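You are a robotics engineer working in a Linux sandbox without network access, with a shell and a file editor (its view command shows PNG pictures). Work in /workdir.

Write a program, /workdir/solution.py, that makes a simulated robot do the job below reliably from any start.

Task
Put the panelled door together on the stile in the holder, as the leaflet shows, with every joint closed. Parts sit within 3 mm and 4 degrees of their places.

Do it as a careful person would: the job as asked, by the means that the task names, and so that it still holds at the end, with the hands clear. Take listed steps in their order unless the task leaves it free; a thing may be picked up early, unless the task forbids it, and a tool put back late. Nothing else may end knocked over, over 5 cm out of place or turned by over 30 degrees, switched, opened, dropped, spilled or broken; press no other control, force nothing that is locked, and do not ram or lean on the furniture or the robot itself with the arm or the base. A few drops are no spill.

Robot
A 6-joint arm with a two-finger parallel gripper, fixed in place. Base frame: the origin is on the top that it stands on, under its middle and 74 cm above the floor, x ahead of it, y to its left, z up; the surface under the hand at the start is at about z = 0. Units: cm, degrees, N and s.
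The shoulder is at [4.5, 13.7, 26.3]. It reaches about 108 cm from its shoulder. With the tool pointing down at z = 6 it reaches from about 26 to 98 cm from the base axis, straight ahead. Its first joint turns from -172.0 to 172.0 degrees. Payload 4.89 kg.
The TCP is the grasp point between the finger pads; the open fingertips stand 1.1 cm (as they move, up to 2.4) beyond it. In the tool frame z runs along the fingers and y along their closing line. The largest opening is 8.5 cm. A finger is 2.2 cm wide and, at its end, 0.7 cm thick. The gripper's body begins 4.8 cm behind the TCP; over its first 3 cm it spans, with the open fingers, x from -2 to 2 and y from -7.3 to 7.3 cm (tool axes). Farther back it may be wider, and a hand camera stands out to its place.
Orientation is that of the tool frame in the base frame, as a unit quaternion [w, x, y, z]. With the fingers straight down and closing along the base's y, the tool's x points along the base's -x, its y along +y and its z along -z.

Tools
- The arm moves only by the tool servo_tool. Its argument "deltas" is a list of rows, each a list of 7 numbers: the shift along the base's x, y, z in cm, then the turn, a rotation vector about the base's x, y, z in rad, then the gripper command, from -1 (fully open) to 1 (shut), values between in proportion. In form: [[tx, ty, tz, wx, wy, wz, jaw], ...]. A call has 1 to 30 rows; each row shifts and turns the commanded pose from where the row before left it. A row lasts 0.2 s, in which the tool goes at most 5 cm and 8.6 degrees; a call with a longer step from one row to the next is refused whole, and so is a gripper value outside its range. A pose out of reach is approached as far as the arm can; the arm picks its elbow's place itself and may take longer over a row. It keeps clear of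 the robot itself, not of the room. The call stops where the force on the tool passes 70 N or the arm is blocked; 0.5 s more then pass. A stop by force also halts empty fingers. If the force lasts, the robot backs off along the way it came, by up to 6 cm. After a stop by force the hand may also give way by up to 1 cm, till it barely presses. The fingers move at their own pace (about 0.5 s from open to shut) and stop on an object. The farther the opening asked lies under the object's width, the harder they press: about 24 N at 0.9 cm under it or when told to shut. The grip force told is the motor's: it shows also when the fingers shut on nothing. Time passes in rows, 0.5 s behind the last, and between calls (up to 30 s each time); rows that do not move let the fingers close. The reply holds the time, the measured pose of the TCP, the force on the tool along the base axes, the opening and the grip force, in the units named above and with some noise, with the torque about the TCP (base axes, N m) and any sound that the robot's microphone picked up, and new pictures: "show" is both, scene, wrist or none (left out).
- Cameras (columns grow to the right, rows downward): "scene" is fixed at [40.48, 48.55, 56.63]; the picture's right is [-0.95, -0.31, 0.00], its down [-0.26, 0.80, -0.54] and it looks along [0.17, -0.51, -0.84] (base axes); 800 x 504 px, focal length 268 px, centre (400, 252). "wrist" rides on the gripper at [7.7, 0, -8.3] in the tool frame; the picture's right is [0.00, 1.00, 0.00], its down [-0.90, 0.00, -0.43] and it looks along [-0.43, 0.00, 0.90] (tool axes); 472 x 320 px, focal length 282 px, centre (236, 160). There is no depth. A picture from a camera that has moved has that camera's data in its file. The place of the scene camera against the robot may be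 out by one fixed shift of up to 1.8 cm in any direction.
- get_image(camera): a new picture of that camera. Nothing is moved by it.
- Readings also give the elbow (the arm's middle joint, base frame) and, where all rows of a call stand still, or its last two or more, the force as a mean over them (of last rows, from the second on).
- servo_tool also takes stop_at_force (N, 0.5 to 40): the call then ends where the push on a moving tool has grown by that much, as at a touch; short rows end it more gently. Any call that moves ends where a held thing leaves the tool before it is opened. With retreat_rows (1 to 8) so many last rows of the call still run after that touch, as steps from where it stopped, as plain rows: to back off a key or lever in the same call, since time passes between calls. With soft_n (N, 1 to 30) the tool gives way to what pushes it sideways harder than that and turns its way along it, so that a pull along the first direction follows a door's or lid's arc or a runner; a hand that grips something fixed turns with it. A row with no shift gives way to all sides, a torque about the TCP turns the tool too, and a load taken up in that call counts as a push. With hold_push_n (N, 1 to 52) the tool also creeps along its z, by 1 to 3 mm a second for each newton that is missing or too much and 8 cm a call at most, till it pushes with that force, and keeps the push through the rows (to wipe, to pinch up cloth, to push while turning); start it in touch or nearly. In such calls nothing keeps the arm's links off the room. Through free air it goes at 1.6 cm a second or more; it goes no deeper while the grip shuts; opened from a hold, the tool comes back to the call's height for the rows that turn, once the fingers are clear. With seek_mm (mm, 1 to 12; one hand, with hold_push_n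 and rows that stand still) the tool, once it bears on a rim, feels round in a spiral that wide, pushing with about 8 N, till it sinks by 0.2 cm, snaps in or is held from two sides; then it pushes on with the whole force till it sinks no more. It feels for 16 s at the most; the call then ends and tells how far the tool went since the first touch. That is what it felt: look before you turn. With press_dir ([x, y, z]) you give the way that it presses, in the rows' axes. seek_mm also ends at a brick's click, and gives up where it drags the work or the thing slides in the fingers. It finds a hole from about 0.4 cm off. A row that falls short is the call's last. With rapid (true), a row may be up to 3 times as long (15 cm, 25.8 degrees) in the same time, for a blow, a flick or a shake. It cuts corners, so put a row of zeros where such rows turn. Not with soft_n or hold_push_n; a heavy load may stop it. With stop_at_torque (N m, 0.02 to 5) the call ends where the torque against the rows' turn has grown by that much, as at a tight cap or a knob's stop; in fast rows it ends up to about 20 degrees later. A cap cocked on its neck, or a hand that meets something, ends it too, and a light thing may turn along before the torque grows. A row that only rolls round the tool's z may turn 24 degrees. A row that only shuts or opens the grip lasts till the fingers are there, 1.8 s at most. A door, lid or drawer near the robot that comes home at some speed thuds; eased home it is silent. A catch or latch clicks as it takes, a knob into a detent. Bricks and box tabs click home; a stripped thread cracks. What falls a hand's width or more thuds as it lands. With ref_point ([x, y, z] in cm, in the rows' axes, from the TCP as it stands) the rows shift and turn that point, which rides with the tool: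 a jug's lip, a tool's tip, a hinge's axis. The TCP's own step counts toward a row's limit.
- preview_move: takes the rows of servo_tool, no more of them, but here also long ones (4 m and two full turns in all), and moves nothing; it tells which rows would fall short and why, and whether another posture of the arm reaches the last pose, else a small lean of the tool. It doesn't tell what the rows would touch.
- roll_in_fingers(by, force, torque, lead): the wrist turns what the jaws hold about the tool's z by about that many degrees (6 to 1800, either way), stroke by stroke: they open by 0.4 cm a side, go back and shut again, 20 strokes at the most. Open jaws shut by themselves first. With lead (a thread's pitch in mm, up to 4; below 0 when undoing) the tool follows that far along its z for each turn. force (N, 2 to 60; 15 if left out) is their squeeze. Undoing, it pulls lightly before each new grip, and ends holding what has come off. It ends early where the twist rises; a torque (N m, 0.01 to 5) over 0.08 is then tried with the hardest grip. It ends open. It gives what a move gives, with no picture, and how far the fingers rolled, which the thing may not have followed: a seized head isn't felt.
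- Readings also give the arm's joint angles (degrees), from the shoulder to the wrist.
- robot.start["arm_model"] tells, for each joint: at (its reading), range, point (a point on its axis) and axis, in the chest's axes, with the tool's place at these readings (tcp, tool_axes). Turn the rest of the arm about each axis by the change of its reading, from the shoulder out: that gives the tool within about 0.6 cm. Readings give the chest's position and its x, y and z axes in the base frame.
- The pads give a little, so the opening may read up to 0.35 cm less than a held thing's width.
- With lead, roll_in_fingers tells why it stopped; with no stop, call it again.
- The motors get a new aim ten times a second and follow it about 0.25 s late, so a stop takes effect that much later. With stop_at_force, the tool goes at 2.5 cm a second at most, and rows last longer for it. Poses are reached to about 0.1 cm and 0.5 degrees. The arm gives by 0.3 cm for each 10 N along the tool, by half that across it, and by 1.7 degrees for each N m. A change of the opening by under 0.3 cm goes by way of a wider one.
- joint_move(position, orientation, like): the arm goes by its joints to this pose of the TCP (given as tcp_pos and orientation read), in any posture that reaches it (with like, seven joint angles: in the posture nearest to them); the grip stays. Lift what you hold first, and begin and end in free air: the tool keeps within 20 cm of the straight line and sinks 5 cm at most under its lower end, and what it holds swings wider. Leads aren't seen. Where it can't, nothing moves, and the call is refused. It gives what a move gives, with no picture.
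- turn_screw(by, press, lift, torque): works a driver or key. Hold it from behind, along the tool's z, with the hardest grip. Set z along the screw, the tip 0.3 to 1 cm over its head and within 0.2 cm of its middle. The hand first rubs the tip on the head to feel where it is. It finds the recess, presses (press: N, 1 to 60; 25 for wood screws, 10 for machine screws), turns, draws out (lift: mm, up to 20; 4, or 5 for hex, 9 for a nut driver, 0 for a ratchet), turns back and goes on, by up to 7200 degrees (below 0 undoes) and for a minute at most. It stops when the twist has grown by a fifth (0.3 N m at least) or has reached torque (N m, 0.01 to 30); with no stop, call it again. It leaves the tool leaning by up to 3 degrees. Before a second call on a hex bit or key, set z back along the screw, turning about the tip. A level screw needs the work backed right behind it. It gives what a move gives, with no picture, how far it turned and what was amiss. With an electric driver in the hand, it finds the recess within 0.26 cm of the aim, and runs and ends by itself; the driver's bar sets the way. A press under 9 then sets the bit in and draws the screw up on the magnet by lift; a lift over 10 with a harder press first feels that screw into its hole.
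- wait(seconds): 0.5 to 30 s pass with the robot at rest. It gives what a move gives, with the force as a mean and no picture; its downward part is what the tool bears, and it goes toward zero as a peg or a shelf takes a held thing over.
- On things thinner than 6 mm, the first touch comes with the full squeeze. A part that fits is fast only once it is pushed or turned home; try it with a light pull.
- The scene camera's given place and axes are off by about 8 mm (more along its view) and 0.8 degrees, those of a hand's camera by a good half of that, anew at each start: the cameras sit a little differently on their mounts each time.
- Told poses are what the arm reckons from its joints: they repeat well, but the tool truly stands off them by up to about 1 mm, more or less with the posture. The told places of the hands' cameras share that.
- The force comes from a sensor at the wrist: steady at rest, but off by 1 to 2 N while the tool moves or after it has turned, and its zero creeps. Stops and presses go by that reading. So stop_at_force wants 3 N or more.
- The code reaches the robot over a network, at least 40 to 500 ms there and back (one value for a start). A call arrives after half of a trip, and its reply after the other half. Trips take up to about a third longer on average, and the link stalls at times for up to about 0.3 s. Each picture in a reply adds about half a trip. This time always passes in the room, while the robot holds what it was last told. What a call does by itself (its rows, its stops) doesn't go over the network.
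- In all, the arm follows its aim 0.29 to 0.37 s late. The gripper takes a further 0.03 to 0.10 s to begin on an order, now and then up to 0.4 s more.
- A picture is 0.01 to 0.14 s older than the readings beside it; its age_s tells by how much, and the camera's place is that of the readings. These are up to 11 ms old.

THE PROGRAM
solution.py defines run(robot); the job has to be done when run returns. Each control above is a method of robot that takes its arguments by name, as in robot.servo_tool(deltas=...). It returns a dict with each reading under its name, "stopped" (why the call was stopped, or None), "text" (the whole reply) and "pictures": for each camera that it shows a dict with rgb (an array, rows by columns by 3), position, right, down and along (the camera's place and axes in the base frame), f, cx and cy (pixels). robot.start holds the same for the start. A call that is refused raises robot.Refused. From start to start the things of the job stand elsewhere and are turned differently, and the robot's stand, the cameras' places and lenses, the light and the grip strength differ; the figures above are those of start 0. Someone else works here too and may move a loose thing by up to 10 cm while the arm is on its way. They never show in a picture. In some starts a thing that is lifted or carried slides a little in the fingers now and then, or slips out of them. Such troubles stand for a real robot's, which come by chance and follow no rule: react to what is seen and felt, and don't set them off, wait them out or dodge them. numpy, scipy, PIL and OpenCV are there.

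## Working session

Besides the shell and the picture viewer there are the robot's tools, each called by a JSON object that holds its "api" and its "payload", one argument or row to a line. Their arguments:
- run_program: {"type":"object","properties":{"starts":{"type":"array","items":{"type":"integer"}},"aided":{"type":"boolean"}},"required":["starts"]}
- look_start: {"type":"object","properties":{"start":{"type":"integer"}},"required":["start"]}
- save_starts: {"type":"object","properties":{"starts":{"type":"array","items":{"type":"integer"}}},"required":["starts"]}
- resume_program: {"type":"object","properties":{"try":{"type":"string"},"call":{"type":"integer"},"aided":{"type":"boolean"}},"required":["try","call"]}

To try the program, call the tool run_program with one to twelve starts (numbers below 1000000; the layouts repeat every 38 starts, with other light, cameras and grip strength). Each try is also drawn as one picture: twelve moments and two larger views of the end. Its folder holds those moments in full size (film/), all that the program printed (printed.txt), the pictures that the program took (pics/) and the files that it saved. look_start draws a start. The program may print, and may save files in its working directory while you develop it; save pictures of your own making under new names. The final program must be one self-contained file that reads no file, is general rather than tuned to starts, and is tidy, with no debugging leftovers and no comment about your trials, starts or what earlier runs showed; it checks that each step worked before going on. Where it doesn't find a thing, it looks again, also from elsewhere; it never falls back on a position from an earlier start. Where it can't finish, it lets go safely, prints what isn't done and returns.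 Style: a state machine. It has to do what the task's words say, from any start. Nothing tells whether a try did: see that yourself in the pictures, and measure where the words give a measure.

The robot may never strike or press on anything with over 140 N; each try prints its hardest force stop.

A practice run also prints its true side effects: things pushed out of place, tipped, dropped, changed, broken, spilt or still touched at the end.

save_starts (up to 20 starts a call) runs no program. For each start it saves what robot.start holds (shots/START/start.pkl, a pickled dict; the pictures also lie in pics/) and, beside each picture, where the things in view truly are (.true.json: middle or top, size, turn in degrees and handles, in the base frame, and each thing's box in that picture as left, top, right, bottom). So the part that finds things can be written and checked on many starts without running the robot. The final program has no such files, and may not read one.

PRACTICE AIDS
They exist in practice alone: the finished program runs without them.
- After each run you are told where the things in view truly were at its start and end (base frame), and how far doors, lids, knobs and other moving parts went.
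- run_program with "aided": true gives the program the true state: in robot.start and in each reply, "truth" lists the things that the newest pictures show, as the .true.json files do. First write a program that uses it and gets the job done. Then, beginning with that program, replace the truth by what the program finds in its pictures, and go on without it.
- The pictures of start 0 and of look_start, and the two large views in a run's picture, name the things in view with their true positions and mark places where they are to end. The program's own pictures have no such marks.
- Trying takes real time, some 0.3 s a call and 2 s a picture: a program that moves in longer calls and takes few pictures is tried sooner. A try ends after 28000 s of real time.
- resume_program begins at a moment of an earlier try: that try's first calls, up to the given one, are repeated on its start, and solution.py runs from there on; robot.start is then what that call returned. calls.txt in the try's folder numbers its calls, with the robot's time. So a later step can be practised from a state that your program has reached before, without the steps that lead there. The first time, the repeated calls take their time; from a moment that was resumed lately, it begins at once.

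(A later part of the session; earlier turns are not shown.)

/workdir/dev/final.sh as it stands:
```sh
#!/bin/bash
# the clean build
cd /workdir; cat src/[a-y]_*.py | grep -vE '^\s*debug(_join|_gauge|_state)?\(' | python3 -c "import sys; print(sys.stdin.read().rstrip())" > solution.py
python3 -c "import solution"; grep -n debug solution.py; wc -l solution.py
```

```bash
cd /workdir && cat src/h_hand.py src/j_join.py
```

```text
# ---------------------------------------------------------------------------------------------
# The hand: looking, taking, carrying and letting go
# ---------------------------------------------------------------------------------------------

APPROACH = 7.5
TRIED_COST, UNREACHED_COST = 1.5, 6  # added to a grasp that has failed once


@dataclass
class Grasp:
    """The tool's pose and the side that it comes from, in a part's frame; and the part's width between the fingers."""
    pose: np.ndarray
    side: np.ndarray
    width: float
    cost: float

    @property
    def opening(self):
        return max(self.width + 1.0, 3.0)


@dataclass
class Plan:
    """How a part is taken and where it is set, with the arm's posture at both places."""
    grasp: Grasp
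    goal: np.ndarray
    taking: int
    setting: int
    cost: float


def grasps_for(part, depths, leans, shifts):
    """Grasps from above across a part, the hand leaning along its length; the earlier choices are preferred."""
    up, length = part.up, UP if part.shape is RAIL else EX
    width = 2 * max(abs(np.cross(up, length) @ solid.half) for solid in part.shape.boxes)
    result = []
    for choices in itertools.product(enumerate(depths), enumerate(leans), enumerate(shifts)) if 0 < width < 5 else ():
        ranks, (depth, lean, shift) = zip(*choices)
        cos, sin, _ = heading(lean)
        height = part.half_height - depth + fingertip(width) * cos + 1.1 * abs(sin)
        cost = sum(ranks) + 9 * ranks[0] + (shift / 3) ** 2
        for ahead in (length, -length):
            place = height * up + shift * length - 1.3 * sin * ahead
            result.append(Grasp(pose(axes_from(sin * ahead - cos * up, ahead), place), up, width, cost))
    return result


def pressing(point, up, ahead, lean, gap):
    """The tool pose in which the fingertips' lowest edge is at a point, with the hand leaning by so many degrees."""
    cos, sin, _ = heading(lean)
    return pose(axes_from(sin * ahead - cos * up, ahead), point) @ pose(place=(1.1 * np.sign(lean), 0, -fingertip(gap)))


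class Hand:
    def __init__(self, robot, bench):
        self.robot, self.bench, self.arm = robot, bench, Arm(robot)
        self.mount = np.eye(4)
        self.held = None
        self.hold = np.eye(4)
        self.held_gap = 0.0
        self.tried = []

    def planner(self, gap=None, without=None, loaded=True):
        load = self.held.shape.at(self.hold) if self.held and loaded else ()
        return Planner(self.arm.kinematics, self.bench.obstacles(without), self.arm.gap if gap is None else gap, load)

    def check(self, stopped):
        """Raises Trouble if the held part is gone or a move stopped short."""
        if self.held and abs(self.arm.gap - self.held_gap) > 0.5:
            name, self.held = self.held.shape.name, None
            raise Trouble(f"the {name} slipped out of the fingers")
        if stopped:
            raise Trouble(stopped)

    def go(self, goal, posture=1):
        """Takes the tool to a pose along a free path, which is planned afresh if the arm cannot follow it."""
        planner = self.planner()
        joints = planner.kinematics.solve(goal, posture)[0]
        for margin in (2.0, 3.5, 0.8):
            route = None if np.isnan(joints[0]) else planner.path(self.arm.joints, joints, margin)
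            stopped = FELL_SHORT if route is None else self.arm.follow(route, pace=3.5 if self.held else 4.2)
            if stopped != FELL_SHORT:
                break
        self.check(stopped)

    def slide(self, goal, pace=1.5, **options):
        """A straight move that must not meet anything."""
        self.check(self.arm.line(goal, pace, **options))

    def shift(self, by, pace=1.5, **options):
        self.slide(shifted(self.arm.aim, by), pace, **options)

    def touch(self, shift, force, pace=0.12):
        """A slow straight move that ends at a touch. Returns whether there was one."""
        touched = self.arm.touch(shift, force, pace)
        self.check(None)
        return touched

    def settle(self, goal):
        """Goes to a near pose in free air, and trims the command till the readings agree with it."""
        self.slide(goal, rest=1)
        for _ in range(2):
            error = step_between(self.arm.tool, goal)
            if np.linalg.norm(error[:3]) > 1 or np.linalg.norm(error[3:]) > 0.05:
                raise Trouble(FELL_SHORT)
            if np.linalg.norm(error[:3]) < 0.03 and np.linalg.norm(error[3:]) < 0.002:
                break
            self.slide(stepped(self.arm.aim, error), rest=1)

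    def picture(self):
        tool, gap = self.arm.tool, self.arm.gap
        fingers = [box([0, side * (gap / 2 + 1), fingertip(gap) - 5], [1.2, 1, 5.1]).placed(tool) for side in (1, -1)]
        return View(self.robot.get_image(camera="wrist")["pictures"]["wrist"], self.mount, fingers)

    def look(self, points, eyes):
        """A wrist picture of all the points, from the first of the camera places that the arm can take, or None."""
        points = np.asarray(points, float)
        aims = np.array(list(itertools.product(range(0, 360, 15), (0, -10, 10, -18, 18), (0, -14, 14))))
        turns = Rotation.from_euler("ZXY", aims, degrees=True).as_matrix()
        self.arm.open_to(FULL_GAP)
        planner = self.planner()
        for eye in eyes:
            cameras = np.tile(pose(place=eye), (len(aims), 1, 1))
            cameras[:, :3, :3] = axes_from(points.mean(0) - eye, heading(7)) @ turns
            local = np.einsum("nji,kj->nki", cameras[:, :3, :3], points - eye)
            x, y = np.abs(local[..., 0] / local[..., 2]), local[..., 1] / local[..., 2]
            framed = ((x < 0.8) & (np.abs(y) < 0.53) & ((y < 0.17) | (x < 0.29))).all(1)
            if not framed.any():
                continue
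            tools = cameras[framed] @ inverse(CAMERA_IN_TOOL)
            joints, room = planner.rate(tools)
            cost = travel(self.arm.joints, joints) + np.abs(aims[framed, 1:]).sum(1) - 6 * np.minimum(room, 4)
            for index in sorted(np.flatnonzero(room > 1.5), key=cost.__getitem__)[:2]:
                if planner.path(self.arm.joints, joints[index]) is not None:
                    self.go(tools[index])
                    return self.picture()
        return None

    def plan_transfer(self, part, grasps, goals, stroke, start=None):
        """The best Plan to take a part and to lower it over a stroke (from, to) above one of the goals, or None."""
        if not grasps:
            return None
        planner = self.planner(grasps[0].opening, without=part)
        start = part.pose if start is None else start
        picks = np.array([start @ grasp.pose for grasp in grasps])
        pick_joints, pick_room = planner.rate_strokes(picks, [APPROACH * UP, APPROACH * start[:3, :3] @ grasps[0].side])
        options = [(index, goal) for index in np.flatnonzero(pick_room >= 0) for goal in goals]
        if not options:
            return None
        chosen = [index for index, _ in options]
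        places = np.array([shifted(goal, stroke[1] * UP) @ grasps[index].pose for index, goal in options])
        joints, room = planner.rate_strokes(places, [(stroke[0] - stroke[1]) * UP, -5 * places[:, :3, 2]])
        cost = np.array([grasps[index].cost for index in chosen]) + travel(pick_joints[chosen], joints) / 60
        cost += strain(joints) + strain(pick_joints[chosen])
        for tried, extra in self.tried:
            cost += extra * (np.abs(picks[chosen] - tried)[:, :3] * [1, 1, 1, 0.01] < 0.1).all((1, 2))
        cost[(room < 0) | (places[:, 2, 2] > 0.05)] = np.inf
        best = cost.argmin()
        index, goal = options[best]
        plan = Plan(grasps[index], goal, np.sign(pick_joints[index, 4]), np.sign(joints[best, 4]), cost[best])
        return plan if np.isfinite(plan.cost) else None

    def take(self, part, plan):
        """Looks once more at a lying part from just above, grips it and lifts it."""
        grasp, lying = plan.grasp, part.shape in LIES and not part.askew
        up = part.pose[:3, :3] @ grasp.side
        above = shifted(part.pose @ grasp.pose, APPROACH * up)
        roomy = self.planner(FULL_GAP).rate(above, plan.taking)[1][0] > 1.5
        self.arm.open_to(FULL_GAP if lying and roomy else grasp.opening)
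        self.tried.append((above, UNREACHED_COST))
        self.go(above, plan.taking)
        self.tried[-1] = (above, TRIED_COST)
        if lying:
            self.confirm(part, self.picture())
        goal = part.pose @ grasp.pose
        self.arm.open_to(grasp.opening)
        self.settle(shifted(goal, (2.5 if part.shape in LIES else 6) * up))
        self.shift(np.dot(goal[:3, 3] - self.arm.tool[:3, 3], up) * up, pace=0.3, stop_at_force=6)
        self.grip(part, grasp)

    def confirm(self, part, view):
        """Measures a part again in a picture; it must still be about where it was."""
        frame, support, _ = fit([view], part.shape, part.pose, screens=self.bench.solids(part))
        debug("look at", part.shape.name, support, step_between(part.pose, frame) * [1, 1, 1, 57, 57, 57])
        if support < (0.68 if part.shape is RAIL else 0.5):
            raise Trouble(f"the {part.shape.name} is no longer where it was seen")
        part.pose = frame

    def grip(self, part, grasp):
        """Shuts the fingers on the part between them and lifts it."""
        self.arm.open_to(grasp.width + 0.1)
        self.arm.open_to(0)
        debug("gripped", self.arm.gap)
        if not -0.5 < self.arm.gap - grasp.width < 0.25:
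            raise Trouble(f"the fingers did not close on the {part.shape.name}")
        error = step_between(inverse(grasp.pose), inverse(self.arm.tool) @ part.pose)
        self.hold = stepped(inverse(grasp.pose), error * [1, 0, 1, 0, 1, 0])
        self.held, self.held_gap = part, self.arm.gap
        self.bench.loose.remove(part)
        self.shift(2 * UP, pace=0.5)
        self.shift((APPROACH - 2) * UP)

    @property
    def carried(self):
        """The pose of the held part."""
        return self.arm.tool @ self.hold

    def tool_for(self, frame):
        """The tool pose that gives the held part this pose."""
        return frame @ inverse(self.hold)

    def lay(self, frame):
        """Sets the held part down on the bench or in the rack."""
        tool = self.tool_for(frame)
        joints, _ = self.planner(loaded=False).rate_strokes(tool[None], [APPROACH * UP])
        self.go(shifted(tool, APPROACH * UP), -1 if joints[0, 4] < 0 else 1)
        self.settle(shifted(tool, 3.5 * UP))
        self.touch(-5 * UP, 5, pace=0.2)
        self.release(APPROACH)

    def release(self, back=5.0):
        """Opens the fingers a little and draws them back along their length."""
        self.held = None
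        self.arm.open_to(self.held_gap + 1.2)
        self.slide(self.arm.aim @ pose(place=-back * UP), pace=1.0)


# ---------------------------------------------------------------------------------------------
# Making the joints, by touch
# ---------------------------------------------------------------------------------------------

TENON = 2.0
SLOT_DEPTH = HOLDER_TOP + 2 - SEAT
SLIDE = 2.0  # room left for a part that has slid in the fingers
CREEP, BACK_OFF = 0.12, 4


class Joiner:
    """Brings the held part into its place, the goal."""

    def __init__(self, hand, goal, posture=1):
        self.hand, self.arm, self.goal, self.posture = hand, hand.arm, goal, posture
        self.along, self.through = hand.bench.holder[:3, :2].T

    @property
    def height(self):
        return self.arm.tool[2, 3]

    @property
    def beyond(self):
        """The direction through the door in which the fingers point."""
        return np.copysign(1, np.dot(self.hand.tool_for(self.goal)[:3, 2], self.through)) * self.through

    @property
    def outward(self):
        """The direction along the door that leads from its middle to the goal."""
        return np.copysign(1, np.dot(self.goal[:3, 3] - self.hand.bench.holder[:3, 3], self.along)) * self.along

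    def hover(self, frame):
        self.hand.go(self.hand.tool_for(shifted(frame, UP)), self.posture)
        self.hand.settle(self.hand.tool_for(frame))
        debug_join(self, "hover", 0)

    def gauge(self, axis, torque, force):
        """A function that gives the upward force and the torque about an axis, as shares of these limits."""
        return lambda: np.array([self.arm.force[2] / force, np.dot(self.arm.torque, axis) / torque])

    def small_steps(self, *ends):
        """Tool poses from here through the ends, between which no point of the part moves far."""
        way, points = [self.arm.aim], self.hand.held.shape.at(self.hand.hold)[0].spheres()[:, :3]
        for start, end in zip([self.arm.aim, *ends], ends):
            count = 1 + int(np.linalg.norm(apply(end, points) - apply(start, points), axis=1).max() / CREEP)
            way += [stepped(start, step_between(start, end) * (n + 1) / count) for n in range(count)]
        return way

    def advance(self, way, gauge):
        """Goes through tool poses till the load jumps. Returns the index of that pose, or 0 if the way was free."""
        loads = []
        for index, step in enumerate(way):
            self.hand.slide(step, rest=3)
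            loads.append(gauge())
            force, torque = loads[-1] - np.mean(loads[-6:-2] or loads[:1], axis=0)
            debug_gauge(self, index, force, torque)
            if force > 1 or abs(torque) > 1:
                return index
        return 0

    def creep(self, shift, gauge):
        """Shifts the part till it bears on something, and goes one step back. Returns whether it met something."""
        way = self.small_steps(shifted(self.arm.aim, shift))
        index = self.advance(way, gauge)
        self.hand.slide(way[index - 1])
        debug_join(self, "crept", index)
        return index > 0

    def feel_in(self, ends, offsets, gauge):
        """Moves the part on; wherever it bears on something, it backs off and tries the offsets in turn."""
        way, tried = self.small_steps(*ends), 0
        while tried < len(offsets):
            steps = [offsets[tried] @ step for step in way]
            index = self.advance(steps, gauge)
            if not index:
                debug_join(self, "felt in", tried)
                return
            got_further = tried > 0 and index > BACK_OFF + 2
            back = max(index - BACK_OFF, 0) if got_further or not tried else 0
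            self.hand.slide(steps[back], rest=1)
            way, tried = (steps[back:], 1) if got_further else (way[back:], tried + 1)
        raise Trouble(f"the {self.hand.held.shape.name} does not find its way in")

    def rub(self, stride, count, dither):
        """Moves on stride by stride under a light push, to and fro against sticking. Returns how far the part dropped."""
        base, top = self.arm.aim, self.height
        for _ in range(count + 3):
            before, caught = self.height, top - self.height > 0.15
            self.arm.aim = base = shifted(base, (self.height - base[2, 3]) * UP)
            rows = [shifted(base, (not caught) * stride * n / 8 + dither * np.sin(n * np.pi / 4)) for n in range(1, 9)]
            self.hand.check(self.arm.send(rows, hold_push_n=4, press_dir=[0, 0, -1]))
            base = rows[-1]
            if caught and before - self.height < 0.05:
                break
        debug_join(self, "rub", _)
        self.arm.relax()
        return top - self.height

    def seat(self):
        """Pushes the part down as far as it goes, giving way to the joint wherever it binds."""
        for _ in range(6):
            before = self.height
            self.hand.touch(-4 * UP, 9, pace=0.2)
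            self.arm.relax()
            if before - self.height < 0.05:
                break
        debug_join(self, "seat", _)

    def first_stile(self):
        """One end goes in first, wiped across the slot till it drops; the rest follows like a scissor blade."""
        hand, foot = self.hand, self.goal[:3, 3] + 17.5 * self.along - 2 * UP
        tilted = shifted(turned(self.goal, self.through, 4.5, foot), 0.6 * self.through - SLIDE * self.along)
        self.hover(shifted(tilted, (SLOT_DEPTH + SLIDE) * UP))
        if not self.creep(-(SLIDE + 1) * UP, self.gauge(self.through, 7, 1.8)):
            raise Trouble("the stile does not meet the holder")
        start = shifted(self.arm.aim, -0.6 * self.through)
        turns = [self.arm.aim] + [shifted(start, 0.35 * (-1) ** n * (n < 6) * self.through - 0.12 * n * UP) for n in range(7)]
        hand.check(self.arm.send([row for a, b in zip(turns, turns[1:]) for row in between(a, b, 0.1)]))
        hand.shift(-0.5 * UP, pace=CREEP)
        debug_join(self, "wiped", 0)
        if not hand.touch(2 * SLIDE * self.along, 8, pace=0.1):
            raise Trouble("the stile's end does not drop into the holder")
        debug_join(self, "wall", 0)
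        hand.slide(turned(shifted(self.arm.aim, 0.08 * self.along), self.through, -4.5, foot + 0.6 * UP), pace=0.06)
        debug_join(self, "level", 0)
        self.seat()
        hand.release()

    def rail(self):
        """The tenon is set on a lip of the stile, rubbed across it into the groove, and along that into the mortise."""
        hand, beyond, inward = self.hand, self.beyond, -self.outward
        self.hover(shifted(self.goal, (TENON + 1.5) * UP + 0.6 * inward + 0.55 * beyond))
        above = self.arm.aim
        for tried in range(3):
            if hand.touch(-2.1 * UP, 3) and self.height > above[2, 3] - 1.85:
                break
            hand.slide(shifted(above, -0.6 * tried * beyond))
            hand.shift(-0.6 * beyond)
        lip = self.height
        if not 0.4 < self.rub(-0.08 * beyond, 20, 0.25 * inward) < 1.3:
            raise Trouble("the rail does not find the groove")
        self.rub(-0.15 * inward, 7, 0.1 * inward)
        self.seat()
        if lip - self.height < TENON - 0.6:
            raise Trouble("the rail does not find the mortise")
        hand.release()

    def panel(self):
        """The panel passes between the rails' upper tenons and finds their grooves, one corner after the other."""
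        hand, arm, outward = self.hand, self.arm, self.outward
        width, slope = 2 * hand.held.shape.boxes[0].half[0], np.cross(UP, outward)
        self.hover(shifted(self.goal, (12 + GROOVE_DEPTH + TENON + SLIDE) * UP))
        gauge = self.gauge(slope, 25, 1.6)
        self.feel_in([shifted(arm.aim, -(SLIDE + 0.5) * UP)], [pose(place=x * outward) for x in to_and_fro(0.25, 7)], gauge)
        inner_corner = self.goal[:3, 3] - width / 2 * outward + 7.5 * UP
        tilted = shifted(turned(arm.aim, slope, np.degrees(0.75 / width), inner_corner), 0.15 * outward)
        upright = shifted(arm.aim, -(TENON + 0.75) * UP)
        offsets = [pose(place=y * self.through) for y in to_and_fro(0.13, 4)]
        offsets += [turned(np.eye(4), UP, np.degrees(y / width), self.goal[:3, 3]) for y in to_and_fro(0.15, 5)]
        self.feel_in([tilted, shifted(tilted, -(TENON + 0.1) * UP)], offsets, gauge)
        hand.slide(upright, pace=0.1)
        self.seat()
        hand.release(7)

    def closing_stile(self):
        """The groove is hung on the tenons one after the other, as deep as the finger under the stile allows."""
        hand, arm, beyond = self.hand, self.arm, self.beyond
        outward, slope = self.goal[:3, 0], np.cross(UP, self.goal[:3, 0])
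        first, middle = apply(self.goal, [(END_MORTISE, 0, 0), (MIDDLE_MORTISE, 0, 0)])
        tilted = turned(shifted(self.goal, TENON * UP + SLIDE * outward), slope, 4.4, first)
        self.hover(shifted(tilted, 0.6 * UP - 0.75 * beyond))
        on_first = self.gauge(unit(np.cross(UP, first - arm.sensor)), 20, 4)
        if not self.creep(-1.1 * UP, on_first):
            hand.shift(0.5 * UP)
        hand.shift(0.25 * UP)
        self.feel_in([shifted(arm.aim, -0.65 * UP)], [pose(place=0.14 * n * beyond) for n in range(13)], on_first)
        on_floor = self.creep(-0.9 * UP, on_first)
        hand.shift(0.15 * UP)
        if not (on_floor and self.creep(-(2 * SLIDE + 0.5) * outward, self.gauge(UP, 18, 4))):
            raise Trouble("the first tenon is not in the stile's groove")
        twists = [turned(np.eye(4), UP, twist, first) for twist in to_and_fro(0.6, 4)]
        self.feel_in([turned(arm.aim, slope, -2.4, first)], twists, self.gauge(level(first - arm.sensor), 14, 4))
        hand.shift(0.1 * UP)
        twists = [turned(np.eye(4), UP, twist, (first + middle) / 2) for twist in to_and_fro(0.35, 6)]
        self.feel_in([turned(arm.aim, slope, -2, first)], twists, self.gauge(arm.tool[:3, 2], 14, 8))
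        hand.held = None
        arm.set_gap(hand.held_gap + 0.5)
        hand.shift(0.2 * UP, rest=4)
        hand.shift(-3.5 * beyond, pace=0.15)
        hand.slide(arm.aim @ pose(place=-3 * UP))

    def press(self, shape, x, start=4):
        """Presses on the top of the set part with shut fingertips. Returns how far it stands above its place there."""
        hand, arm = self.hand, self.arm
        top = apply(self.goal, x * EX) + max(part.half[2] for part in shape.boxes) * UP
        leans, sides = np.array(list(itertools.product(to_and_fro(15, 3), (1, -1)))).T
        tools = np.array([pressing(top + start * UP, UP, side * self.along, lean, 0) for lean, side in zip(leans, sides)])
        arm.open_to(0)
        joints, room = hand.planner().rate_strokes(tools, [(2 - start) * UP])
        cost = np.where(room < 0, np.inf, np.abs(leans) / 4 + travel(arm.joints, joints) / 60 + strain(joints))
        if np.isinf(cost.min()):
            raise Trouble(f"the top of the {shape.name} is out of reach")
        above = tools[cost.argmin()]
        hand.go(above, np.sign(joints[cost.argmin(), 4]))
        hand.settle(above)
        hand.touch(-(start + 1.5) * UP, 15, pace=0.2)
        excess = self.height - above[2, 3] + start
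        debug("press", x, excess, leans[cost.argmin()])
        hand.slide(above)
        return excess

    def work_home(self, excess, depth, way):
        """After a press that left the part standing high: grips it from there and rubs it into its joints."""
        hand, arm = self.hand, self.arm
        above = arm.aim
        arm.open_to(4.5)
        hand.shift((excess - depth - 4) * UP, pace=0.3, stop_at_force=6)
        arm.open_to(2.2)
        arm.open_to(0)
        lifted, resting = shifted(arm.aim, 0.3 * UP), self.height
        for shift in to_and_fro(0.1, 3):
            eased_off = shifted(lifted, (0.3 + shift) * way)
            hand.slide(shifted(arm.aim, (lifted[2, 3] - arm.aim[2, 3]) * UP))
            hand.check(arm.send([shifted(eased_off, 0.2 * np.sin(n * np.pi / 3) * np.cross(UP, way)) for n in range(19)]))
            hand.touch(-0.9 * UP, 4)
            debug("  g probe", shift, resting - self.height)
            if resting - self.height > 0.3:
                break
        self.seat()
        arm.open_to(3.2)
        hand.slide(above, pace=1.0)
```

```bash
cd /workdir && cat src/d_arm.py src/e_vision.py; dev/final.sh
```

```text
# ---------------------------------------------------------------------------------------------
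# Moving the arm
# ---------------------------------------------------------------------------------------------

SENSOR_BACK = 14.0
FELL_SHORT = "the arm does not reach its pose"


def between(start, end, pace):
    """Poses, one a row, on the straight way from start to end."""
    step = step_between(start, end)
    count = 1 + int(max(np.linalg.norm(step[:3]) / pace, np.linalg.norm(step[3:]) / min(0.1, pace / 12)))
    return [stepped(start, step * (row + 1) / count) for row in range(count)]


def eased(count):
    """Shares of a move for so many rows, starting and ending gently."""
    speeds = np.minimum(np.minimum(np.arange(count), np.arange(count)[::-1]) + 1, 3)
    return np.cumsum(speeds) / speeds.sum()


class Arm:
    """Sends rows to the robot and keeps track of the commanded pose and the last reading."""

    def __init__(self, robot):
        self.robot = robot
        self.kinematics = Kinematics(robot.start)
        self.reading = robot.start
        self.aim = self.tool
        self.jaw = -1.0

    @property
    def tool(self):
        return pose(Rotation.from_quat(np.roll(self.reading["orientation"], -1)).as_matrix(), self.reading["tcp_pos"])

    @property
    def joints(self):
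        return np.delete(np.array(self.reading["joint angles"], float), 2)

    @property
    def gap(self):
        return self.reading["finger_gap"]

    @property
    def sensor(self):
        return apply(self.tool, -SENSOR_BACK * UP)

    @property
    def force(self):
        return np.array(self.reading.get("mean force", self.reading["wrist_force"]))

    @property
    def torque(self):
        """The torque (N cm) about the wrist's sensor, where the force reading's drift does not enter it."""
        return 100 * np.array(self.reading["moment"]) + np.cross(SENSOR_BACK * self.tool[:3, 2], self.reading["wrist_force"])

    def send(self, poses, **options):
        """Goes through the poses, one a row. Returns why the arm stopped short, or None."""
        for first in range(0, len(poses), 30):
            chunk = list(poses[first:first + 30])
            rows = [[*step_between(a, b).tolist(), self.jaw] for a, b in zip([self.aim] + chunk, chunk)]
            try:
                self.reading = self.robot.servo_tool(deltas=rows, **options)
            except self.robot.Refused as refusal:
                raise Trouble(f"a move was refused: {refusal}") from refusal
            stopped = self.reading["stopped"] or (FELL_SHORT if "out of reach" in self.reading["text"] else None)
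            self.aim = self.tool if stopped else chunk[-1]
            if stopped:
                return stopped
        return None

    def line(self, goal, pace=2.0, rest=0, **options):
        """Goes straight to a pose at so many cm a row. Returns why the arm stopped short, or None."""
        return self.send(between(self.aim, goal, pace) + [goal] * rest, **options)

    def touch(self, shift, force, pace):
        """Shifts the tool till it meets something, which it then rests against. Returns whether it did."""
        start, way = self.aim, unit(shift)
        stopped = self.line(shifted(start, shift), pace, stop_at_force=force)
        if stopped:
            self.aim = shifted(start, way * np.dot(self.tool[:3, 3] - start[:3, 3], way))
        return bool(stopped)

    def wipe(self, goal, force):
        """Goes to a pose, but for its height, while pressing down."""
        for _ in range(20):
            rows = between(self.aim, shifted(goal, (self.aim[2, 3] - goal[2, 3]) * UP), 0.3)
            stopped = self.send(rows[:30], hold_push_n=force, press_dir=[0, 0, -1])
            self.aim = shifted(self.aim, (self.tool[2, 3] - self.aim[2, 3]) * UP)
            if len(rows) <= 30 and not stopped:
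                break

    def follow(self, route, pace):
        """Goes through joint waypoints. Returns why the arm stopped short, or None."""
        rows = []
        for a, b in zip(route, route[1:]):
            for count in itertools.count(1 + int(np.abs(b - a).max() / (2.2 * pace))):
                tools = self.kinematics.chain(a + np.outer(np.r_[0, eased(count)], b - a))[0]
                steps = np.array([step_between(*pair) for pair in zip(tools, tools[1:])])
                if np.linalg.norm(steps.reshape(-1, 2, 3) * [[1], [34]], axis=2).max() < pace:
                    rows.extend(tools[1:])
                    break
        stopped = self.send(between(self.aim, rows[0], pace) + rows[1:] + rows[-1:])
        self.aim = self.tool
        return stopped or (FELL_SHORT if np.abs(self.joints - route[-1]).max() > 15 else None)

    def set_gap(self, gap):
        self.jaw = float(np.clip(1 - 2 * gap / FULL_GAP, -1, 1))

    def open_to(self, gap):
        before = self.jaw
        self.set_gap(gap)
        if self.jaw != before:
            self.send([self.aim] * 4)

    def relax(self):
        """Lets the tool give way till nothing strains it."""
        self.send([self.aim] * 8, soft_n=2)
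        self.aim = self.tool


# ---------------------------------------------------------------------------------------------
# Pictures
# ---------------------------------------------------------------------------------------------

GAMMA = 2.2
ON_TABLE = np.eye(6)[[0, 1, 5]]


class View:
    """A picture, with the place from which it was taken."""

    def __init__(self, picture, mount=np.eye(4), screens=()):
        self.rgb = np.asarray(picture["rgb"], np.float32)
        self.told = pose(axes_from(picture["along"], np.asarray(picture["right"])), picture["position"])
        self.camera = self.told @ mount
        self.focal = picture["f"]
        self.centre = np.array([picture["cx"], picture["cy"]]) - 0.5
        self.screens = list(screens)

    @property
    def eye(self):
        return self.camera[:3, 3]

    def relative_to(self, tool):
        """The same picture with its told place given in the tool's frame, and nothing counted as hidden."""
        view = copy.copy(self)
        view.camera = view.told = inverse(tool) @ self.told
        view.screens = []
        return view

    def project(self, points, camera=None):
        local = apply(inverse(self.camera if camera is None else camera), points)
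        return self.centre + self.focal * local[..., :2] / np.maximum(local[..., 2:], 1e-3)

    def on_plane(self, pixels, height):
        """Where the rays through pixels meet a level plane."""
        flat = (np.asarray(pixels, float) - self.centre) / self.focal
        rays = flat @ self.camera[:3, :2].T + self.camera[:3, 2]
        return self.eye + rays * (height - self.eye[2]) / np.minimum(rays[..., 2:], -1e-3)

    def frames(self, points, border=3):
        pixels = self.project(points)
        return ((pixels > border) & (pixels < np.array(self.rgb.shape[1::-1]) - 1 - border)).all(-1)

    def shows(self, points, screens=(), border=3):
        visible = self.frames(points, border)
        for screen in [*self.screens, *screens]:
            visible &= ~screen.hides(points, self.eye)
        return visible

    def open_pixels(self, screens):
        """A mask of the pixels through which the bench is seen past the fingers and the screens."""
        return self.shows(self.on_plane(np.indices(self.rgb.shape[1::-1]).T, 0), screens)

    def at(self, pixels):
        """Colours at a 2-D array of pixel positions."""
        if not pixels.size:
            return np.zeros((*pixels.shape[:2], 3))
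        return cv2.remap(self.rgb, pixels.astype(np.float32), None, cv2.INTER_LINEAR, borderMode=cv2.BORDER_REPLICATE)

    def colours(self, points):
        return self.at(self.project(points)[None])[0]


def lightness(colours):
    return np.log(colours[..., 0] + 12)


def warmth(colours):
    return np.log((colours[..., 0] + 4) / (colours[..., 2] + 4))


def is_wood(view, colours):
    """Which colours are warmer than the usual one of the picture, which is the bench's."""
    return warmth(colours) > min(np.median(warmth(view.rgb[::4, ::4])) + 0.07, 0.19)


def find_rectangles(view, half, height, around, radius, count=6, cell=0.3, tone=lightness):
    """Poses of wood-coloured level rectangles of a given size that stand out by their tone, the most distinct first."""
    span = np.arange(-radius - half[0], radius + half[0], cell)
    grid = np.stack(np.broadcast_arrays(around[0] + span, around[1] + span[:, None], height), -1)
    colours, shown = view.at(view.project(grid)), view.frames(grid)
    slope = np.dstack(np.gradient(cv2.GaussianBlur(tone(colours), (0, 0), 1.1))[::-1]) * shown[..., None]
    slope /= np.maximum(np.linalg.norm(slope, axis=-1, keepdims=True), 0.06)
    layers = np.dstack([slope, is_wood(view, colours) & shown]).astype(np.float32)
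    size, middle = (len(span), len(span)), (len(span) - 1) / 2
    long, short = (int(round(h / cell)) for h in half)
    best, best_angle = np.zeros(size, np.float32), np.zeros(size)
    for angle in np.arange(0, 180, 1.5 if half[0] > 10 else 4):
        warp = cv2.getRotationMatrix2D((middle, middle), angle, 1)
        sx, sy, wood = cv2.split(cv2.warpAffine(layers, warp, size))
        cos, sin, _ = heading(angle).astype(np.float32)
        ends = cv2.blur(cos * sx + sin * sy, (1, 2 * short - 1))
        flanks = cv2.blur(cos * sy - sin * sx, (2 * long - 1, 1))
        sides = np.array([np.roll(ends, long, 1), -np.roll(ends, -long, 1),
                          np.roll(flanks, short, 0), -np.roll(flanks, -short, 0)])
        score = (0.7 * sides.mean(0) + 0.3 * sides.min(0)) * cv2.blur(wood, (2 * long - 1, 2 * short - 1))
        score = cv2.warpAffine(score, warp, size, flags=cv2.INTER_LINEAR | cv2.WARP_INVERSE_MAP)
        best_angle[score > best] = angle
        best = np.maximum(best, score)
    best[np.linalg.norm(grid[..., :2] - around[:2], axis=-1) > radius] = 0
    found = []
    while len(found) < count and best.max() > 0.25:
        row, column = np.unravel_index(best.argmax(), size)
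        found.append((float(best[row, column]), pose(rotation(UP, best_angle[row, column]), grid[row, column])))
        cv2.circle(best, (int(column), int(row)), int(2.5 / cell), 0, -1)
    return found


class Match:
    """The visible edge points of a shape, and the steps in a picture within reach pixels across each of them.

    An edge of a "lit" shape is a step from light to dark on its upper faces; else it is any change of colour.
    """

    def __init__(self, view, shape, frame, reach, screens=(), lit=True):
        edges = shape.edges
        points, faces = apply(frame, edges["point"]), edges["facing"] @ frame[:3, :3].T
        keep = ((unit(view.eye - points) * faces).sum(1) > 0.1) & view.shows(points, [*screens, *shape.at(frame)])
        if lit and shape.boxes:
            keep &= faces[:, 2] > 0.7
        self.view, self.edges, self.reach = view, edges[keep], reach
        points, faces, outward = points[keep], faces[keep], self.edges["outward"] @ frame[:3, :3].T
        self.pixels = view.project(points)
        tangents = unit(view.project(points + 0.02 * np.cross(faces, outward)) - self.pixels)
        self.normals = tangents[:, ::-1] * [1, -1]
        self.normals *= np.sign(((view.project(points + 0.02 * outward) - self.pixels) * self.normals).sum(1))[:, None]
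        offsets = np.arange(-reach - 3, reach + 3.1, 0.5)
        across = self.pixels[:, None] + self.normals[:, None] * offsets[:, None]
        colours = np.mean([view.at(across + tangents[:, None] * t) for t in (-1.2, 0, 1.2)], 0) + 12
        contrast, drop = (-2 * gaussian_filter1d(tone, 1.5, axis=1, order=1) for tone in (np.log(colours), colours ** GAMMA))
        contrast, drop = (step[..., 0] if lit else np.abs(step).mean(-1) for step in (contrast, drop))
        self.strength = np.tanh(np.maximum(contrast, 0) / 0.15)
        peak = (drop >= np.roll(drop, 1, 1)) & (drop > np.roll(drop, -1, 1)) & (np.abs(offsets) <= reach)
        peak &= drop >= 0.4 * lit * (drop * peak).max(1, keepdims=True)
        merit = np.where(peak & (contrast > 0.035), np.minimum(contrast, 0.12) * (1 - 0.5 * np.abs(offsets) / reach), 0)
        best, rows = np.clip(merit.argmax(1), 1, len(offsets) - 2), np.arange(len(points))
        before, top, after = drop[rows, best - 1], drop[rows, best], drop[rows, best + 1]
        self.offsets = offsets[best] + 0.25 * (before - after) / np.minimum(before - 2 * top + after, -1e-9)
        self.found = merit.max(1) > 0

    def shifts(self, frame, camera=None):
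        """By how many pixels the edge points move across their edges if the shape or the camera stands otherwise."""
        return ((self.view.project(apply(frame, self.edges["point"]), camera) - self.pixels) * self.normals).sum(1)

    def errors(self, frame, camera=None):
        return (self.shifts(frame, camera) - self.offsets)[self.found]


def vote(views, shape, frame, spans, screens=(), lit=True, reach=20):
    """The pose within +/- spans (three rows of shift and turn) at which a shape's edges meet the most contrast."""
    grid = np.array(list(itertools.product(np.linspace(-1, 1, 23), repeat=3)), np.float32)
    score = -0.5 * np.abs(grid).sum(1)
    for view in views:
        match = Match(view, shape, frame, reach, screens, lit)
        rates = np.array([10 * match.shifts(stepped(frame, span / 10)) for span in spans], np.float32)
        columns = np.clip(2 * (grid @ rates + reach + 3) + 0.5, 0, match.strength.shape[1] - 1).astype(int)
        score += match.strength[np.arange(len(match.edges)), columns].sum(1)
    return stepped(frame, grid[score.argmax()] @ spans)


def fit(views, shape, frame, freedom=ON_TABLE, reaches=(9, 4, 2), screens=(), lit=True):
    """Moves a pose along the given freedoms till the shape's edges lie on those in the pictures.

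    Returns the pose, the share of the visible edges that the pictures bear out, and how many sides were in view.
    """
    stiffness = 0.3 * np.linalg.norm(freedom * [1, 1, 1, 8, 8, 8], axis=1)
    for reach in reaches:
        matches = [Match(view, shape, frame, reach, screens, lit) for view in views]

        def errors(amounts):
            moved = stepped(frame, amounts @ freedom)
            return np.concatenate([match.errors(moved) for match in matches] + [amounts * stiffness])

        amounts = least_squares(errors, np.zeros(len(freedom)), loss="cauchy", f_scale=reach / 5, max_nfev=15).x
        frame = stepped(frame, amounts @ freedom)
    sides = np.concatenate([match.edges["side"] for match in matches])
    borne_out = np.concatenate([m.edges["side"][m.found][np.abs(m.errors(frame)) < 1.1] for m in matches])
    shares = [(borne_out == side).sum() / count for side, count in enumerate(np.bincount(sides)) if count >= 3]
    return frame, float(np.mean(shares)) if shares else 0.0, len(shares)


def search(maps, judge, edges, start, spans, count=6000):
    """Tries random poses within +/- spans of a start, then more and more closely round the best of them.

    maps pairs views with an array of their size; judge scores its values just inside and outside the edges.
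    Returns the best pose and its score.
    """
    random = np.random.default_rng(0)
    frames = np.tile(start, (count, 1, 1))
    for share, margin in ((1, 1.0), (0.25, 0.8), (0.15, 0.6), (0.1, 0.45), (0.05, 0.35), (0.025, 0.3), (0.012, 0.3)):
        frames = stepped(frames, random.uniform(-share, share, (len(frames), len(spans))) @ spans)
        pairs = edges["point"] + np.multiply.outer([-margin, margin], edges["outward"])
        points = pairs[:, None] @ frames[:, :3, :3].transpose(0, 2, 1) + frames[:, None, :3, 3]
        score = np.zeros(len(frames))
        for view, values in maps:
            pixels = np.clip(view.project(points) + 1.5, 0, np.array(values.shape[::-1]) + 1).astype(int)
            inside, outside = np.pad(values, 1, constant_values=np.nan)[pixels[..., 1], pixels[..., 0]]
            score += np.nan_to_num(judge(inside, outside)).mean(1) / len(maps)
        frames = np.repeat(frames[np.argsort(-score)[:50]], 25, axis=0)
    return frames[0], score.max()


2119 solution.py
```

{"api": "run_program", "payload": {
  "starts": [100,101]
}}

```text
start 100: the program ran to its end; ended at 1527 s after 727 calls; force stops 0; side effects: door rail was dropped, not set down; door rail was dropped, not set down; picture: runs/052_start100/film.png
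truly, at the start (base frame, cm): door stile middle [18.4, 40.0, 1.0], turned -73.0 degrees; end rail middle [28.3, 71.9, 1.0], turned -80.0 degrees; end rail middle [26.7, 92.1, 1.0], turned -66.0 degrees; twin-grooved rail middle [23.8, 81.2, 1.0], turned -92.0 degrees; long walnut panel middle [34.5, 14.0, 8.6], turned -90.0 degrees; short walnut panel middle [25.5, 14.0, 8.6], turned -90.0 degrees; door stile middle [39.5, 43.5, 2.0], turned 76.0 degrees
truly, at the end (base frame, cm): door stile middle [30.1, 47.0, 19.2], turned -90.0 degrees; end rail middle [30.1, 62.5, 11.2], turned -90.0 degrees; end rail middle [30.1, 31.5, 11.2], turned 90.0 degrees; twin-grooved rail middle [30.1, 43.5, 11.2], turned -90.0 degrees; long walnut panel middle [30.0, 53.1, 11.2], turned -90.0 degrees; short walnut panel middle [30.1, 37.6, 11.2], turned -90.0 degrees; door stile middle [30.1, 47.0, 3.2], turned -90.0 degrees; leaflet middle [49.2, 84.6, 13.3], turned -90.0 degrees
join: the rail slipped out of the fingers
join: the rail slipped out of the fingers
rearrange: the rail slipped out of the fingers
The door is together, and every joint was felt closed.

start 101: the program ran to its end; ended at 7960 s after 3221 calls; force stops 0; side effects: none; picture: runs/052_start101/film.png
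truly, at the start (base frame, cm): door stile middle [38.9, 21.6, 1.0], turned -120.0 degrees; end rail middle [67.2, 28.1, 1.0], turned -134.0 degrees; end rail middle [80.7, 40.3, 1.0], turned -111.0 degrees; twin-grooved rail middle [70.4, 37.5, 1.0], turned -136.0 degrees; long walnut panel middle [27.2, -14.5, 8.6], turned -135.0 degrees; short walnut panel middle [20.9, -8.1, 8.6], turned -135.0 degrees; door stile middle [55.2, 8.3, 2.0], turned -144.0 degrees
truly, at the end (base frame, cm): door stile middle [47.7, 12.4, 20.2], turned 45.0 degrees; end rail middle [36.4, 1.2, 11.2], turned 45.0 degrees; end rail middle [58.5, 23.2, 11.3], turned -135.0 degrees; twin-grooved rail middle [44.9, 9.7, 11.2], turned 45.0 degrees; long walnut panel middle [51.7, 16.4, 11.2], turned -135.0 degrees; short walnut panel middle [40.7, 5.5, 11.2], turned 45.0 degrees; door stile middle [47.4, 12.1, 3.2], turned -135.0 degrees
take: the fingers did not close on the rail
take: the stile slipped out of the fingers
press: the closing stile does not go home
press: the closing stile does not go home
press: the closing stile does not go home
press: the closing stile does not go home
press: the closing stile does not go home
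press: the closing stile does not go home
press: the closing stile does not go home
press: the closing stile does not go home
press: the closing stile does not go home
press: the closing stile does not go home
press: the closing stile does not go home
press: the closing stile does not go home
press: the closing stile does not go home
press: the closing stile does not go home
press: the closing stile does not go home
press: the closing stile does not go home
Not done: closing stile.
```

```bash
cd /workdir && ls runs/052_start100 runs/052_start101; head -c 1500 runs/052_start100/calls.txt; cat dev/rec.py dev/dbg.py dev/x_run.py | head -220
```

```text
runs/052_start100:
calls.txt
film
film.png
pics
printed.txt
solution.py

runs/052_start101:
calls.txt
film
film.png
pics
printed.txt
solution.py
1 1.4 s servo_tool
2 1.6 s get_image
3 5.8 s servo_tool
4 6.0 s get_image
5 10.2 s servo_tool
6 10.3 s get_image
7 16.9 s servo_tool
8 17.1 s get_image
9 20.2 s servo_tool
10 20.4 s get_image
11 24.8 s servo_tool
12 25.0 s get_image
13 28.0 s servo_tool
14 28.1 s get_image
15 31.9 s servo_tool
16 32.0 s get_image
17 38.0 s servo_tool
18 38.1 s get_image
19 43.9 s servo_tool
20 44.1 s get_image
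21 49.5 s servo_tool
22 49.6 s get_image
23 54.3 s servo_tool
24 54.5 s get_image
25 59.2 s servo_tool
26 59.4 s get_image
27 62.7 s servo_tool
28 62.9 s get_image
29 66.3 s servo_tool
30 66.4 s get_image
31 72.1 s servo_tool
32 72.3 s get_image
33 73.8 s servo_tool
34 74.0 s get_image
35 78.8 s servo_tool
36 78.9 s get_image
37 81.1 s servo_tool
38 83.0 s servo_tool
39 84.2 s servo_tool
40 85.5 s servo_tool
41 88.1 s servo_tool
42 90.0 s servo_tool
43 91.9 s servo_tool
44 93.8 s servo_tool
45 95.4 s servo_tool
46 102.3 s servo_tool
47 103.6 s servo_tool
48 104.9 s servo_tool
49 106.1 s servo_tool
50 107.4 s servo_tool
51 109.1 s servo_tool
52 110.7 s servo_tool
53 112.4 s servo_tool
54 114.1 s servo_tool
55 115.7 s servo_tool
56 117.4 s servo_tool
57 119.0 s servo_tool
58 120.7 s servo_tool
59 122.4 s servo_tool
60 124.0 s servo_tool
61 125.7 s servo_tool
62 127.4 s servo_tool
63 129.1 s servo_tool
64 130.7 s servo_tool
65 132.4 s servo_tool
66 134.0 s servo_tool
67 135.1 s servo_tool
68 142.0 s servo_tool
69 146.2 s servo_tool
70 148.1 s servo_tool
71 153.2 s servo_tool
72 158.9 s ser
import pickle as _pk, time as _time
class _Rec:
    def __init__(s, robot):
        s._r = robot; s.start = robot.start; s.Refused = robot.Refused; s.log = []; s.n = 0; s.tag=''; s.trace=[]; s.job=None; s.truth=robot.start.get('truth'); s.last=robot.start
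    def __getattr__(s, name):
        f = getattr(s._r, name)
        def call(**k):
            r = f(**k); s.n += 1; s.truth=r.get('truth'); h=s.job.hand if s.job else None
            for cam, pic in (r.get('pictures') or {}).items():
                s.log.append(dict(n=s.n, tag=s.tag, cam=cam, pic=pic, truth=r.get('truth'), last={a:b for a,b in s.last.items() if a!='pictures'},
                    **(dict(mount=h.mount,hold=h.hold.copy(),held=h.held and h.held.shape.name,holder=h.bench.holder,door=h.bench.door,part=s.job.part and s.job.part.pose.copy()) if h else {})))
            if 'tcp_pos' in r:
                s.last = {a: b for a, b in r.items() if a not in ('pictures', 'truth')}
                extra=[l.replace('the force on the tool changed by as much as was asked','force').split('; the commanded')[0] for l in r['text'].split('\n') if not l.startswith(('clock','tcp_pos','orientation','wrist_force','moment','finger_gap','gripper_force','joint','elbow','chest','mean force'))]
                tr=''
                if h and h.held and s.truth:
                    T=pose(Rotation.from_quat(np.roll(r["orientation"],-1)).as_matrix(),r["tcp_pos"]); c=(T@h.hold)[:3,3]
                    t=min(s.truth,key=lambda t:np.linalg.norm(c-t['centre'])); tr=f"true-mine(tool)={((t['centre']-c)@T[:3,:3]).round(2).tolist()} y{t['yaw']} t{t['tilt']} z{t['foot_top_z']}"
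                s.trace.append(f"{s.n} t={r.get('clock')} {name[:5]} {len(k.get('deltas',[]))} {[b for a,b in k.items() if a not in ('deltas','position','orientation','like')]} p={r['tcp_pos']} F={r.get('wrist_force')} M={r.get('moment')} g={r['finger_gap']}/{r['gripper_force']} {extra or ''} {tr}".replace(', ',','))
                if any('heard' in e or 'left' in e for e in extra): debug('EVENT',extra)
            else: s.trace.append(f"{s.n} {name} {k}")
            return r
        return call
    def save(s):
        _pk.dump(dict(start=s.start, log=s.log), open('log.pkl', 'wb')); open('trace.txt','w').write('\n'.join(s.trace)+'\n')

_L=[]; _R=[None]
def debug(*a):
    f=lambda v: str(np.round(np.asarray(v,float),2).tolist()).replace(', ',',').replace('-0.0,','0,').replace('0.0,','0,') if isinstance(v,(np.ndarray,float,np.floating)) else v
    _L.append(f"[{_R[0].n if _R[0] else 0}] "+' '.join(str(f(v)) for v in a))
    if _R[0] is None: print(_L[-1])
def _near(hand):
    T=_R[0].truth; c=hand.carried[:3,3]
    return min(T,key=lambda t:np.linalg.norm(c-t['centre'])) if T else None
def debug_truth(hand):
    t=_near(hand)
    if t: debug('  true-mine(tool)',(t['centre']-hand.carried[:3,3])@hand.arm.tool[:3,:3],t['yaw'],t['tilt'])
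def debug_join(j,tag,v):
    e=step_between(j.goal,j.hand.carried); R=j.hand.bench.holder[:3,:3]; t=_near(j.hand)
    debug(tag,v,'off',e[:3]@R,np.degrees(e[3:])@R,*(['true',(t['centre']-j.goal[:3,3])@R,t['tilt']] if t else []))
_SNAP={}
def _snap(job):
    b=job.bench; P=lambda p:(p.shape.name,{k:v for k,v in vars(p).items() if k!='shape'})
    return copy.deepcopy(dict(b={k:v for k,v in vars(b).items() if k not in ('loose','fitted')},loose=[P(p) for p in b.loose],fitted={k:P(p) for k,p in b.fitted.items()},mount=job.hand.mount,jaw=job.hand.arm.jaw,checked=job.checked,origins=job.origins))
def _restore(job,d):
    S={s.name:s for s in (RAIL,STILE,LONG_PANEL,SHORT_PANEL)}; P=lambda p:Part(S[p[0]],**p[1]); b=job.bench
    vars(b).update(d['b']); b.loose=[P(p) for p in d['loose']]; b.fitted={k:P(p) for k,p in d['fitted'].items()}; job.hand.mount=d['mount']; job.hand.arm.jaw=d['jaw']; job.checked=d.get('checked',set(b.fitted)); job.origins=d.get('origins',{})
def debug_state(job,state):
    if not job.hand.held: _SNAP[_R[0].n]=_snap(job)
    _R[0].job=job; _R[0].tag=state.__name__+' '+(job.step.name if job.step else ''); 
    debug('==',_R[0].tag,*([job.plan.cost,job.plan.taking,job.plan.setting,(job.plan.goal@job.plan.grasp.pose)[:3,2]@job.bench.holder[:3,:3]] if state.__name__=='take' else []))
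def debug_where(name):
    debug('  truth',*[(t['name'][:5],t['centre'],t['yaw'],t['tilt']) for t in _R[0].truth or [] if name in t['name'] and t['centre'][2]<10])
def _finish(robot):
    robot.save(); _pk.dump(_SNAP,open('snap.pkl','wb')); open('debug.txt','w').write('\n'.join(_L)+'\n')

_RESUME=None; _AT='choose'
def _begin(robot):
    robot=_R[0]=_Rec(robot); job=Job(robot); robot.job=job
    if _RESUME:
        import base64; _restore(job,_pk.loads(base64.b64decode(_RESUME))); job.find_holder=getattr(job,_AT)
    return robot,job

def debug_gauge(j,i,f,t):
    R=j.hand.bench.holder[:3,:3]; e=step_between(j.goal,j.hand.carried)
    debug('  g',int(f>1 or abs(t)>1),i,round(f,1),round(t,1),e[:3]@R,np.degrees(e[3:])@R)
def run(robot):
    robot,job=_begin(robot)
    try: job.run()
    finally: _finish(robot)
```

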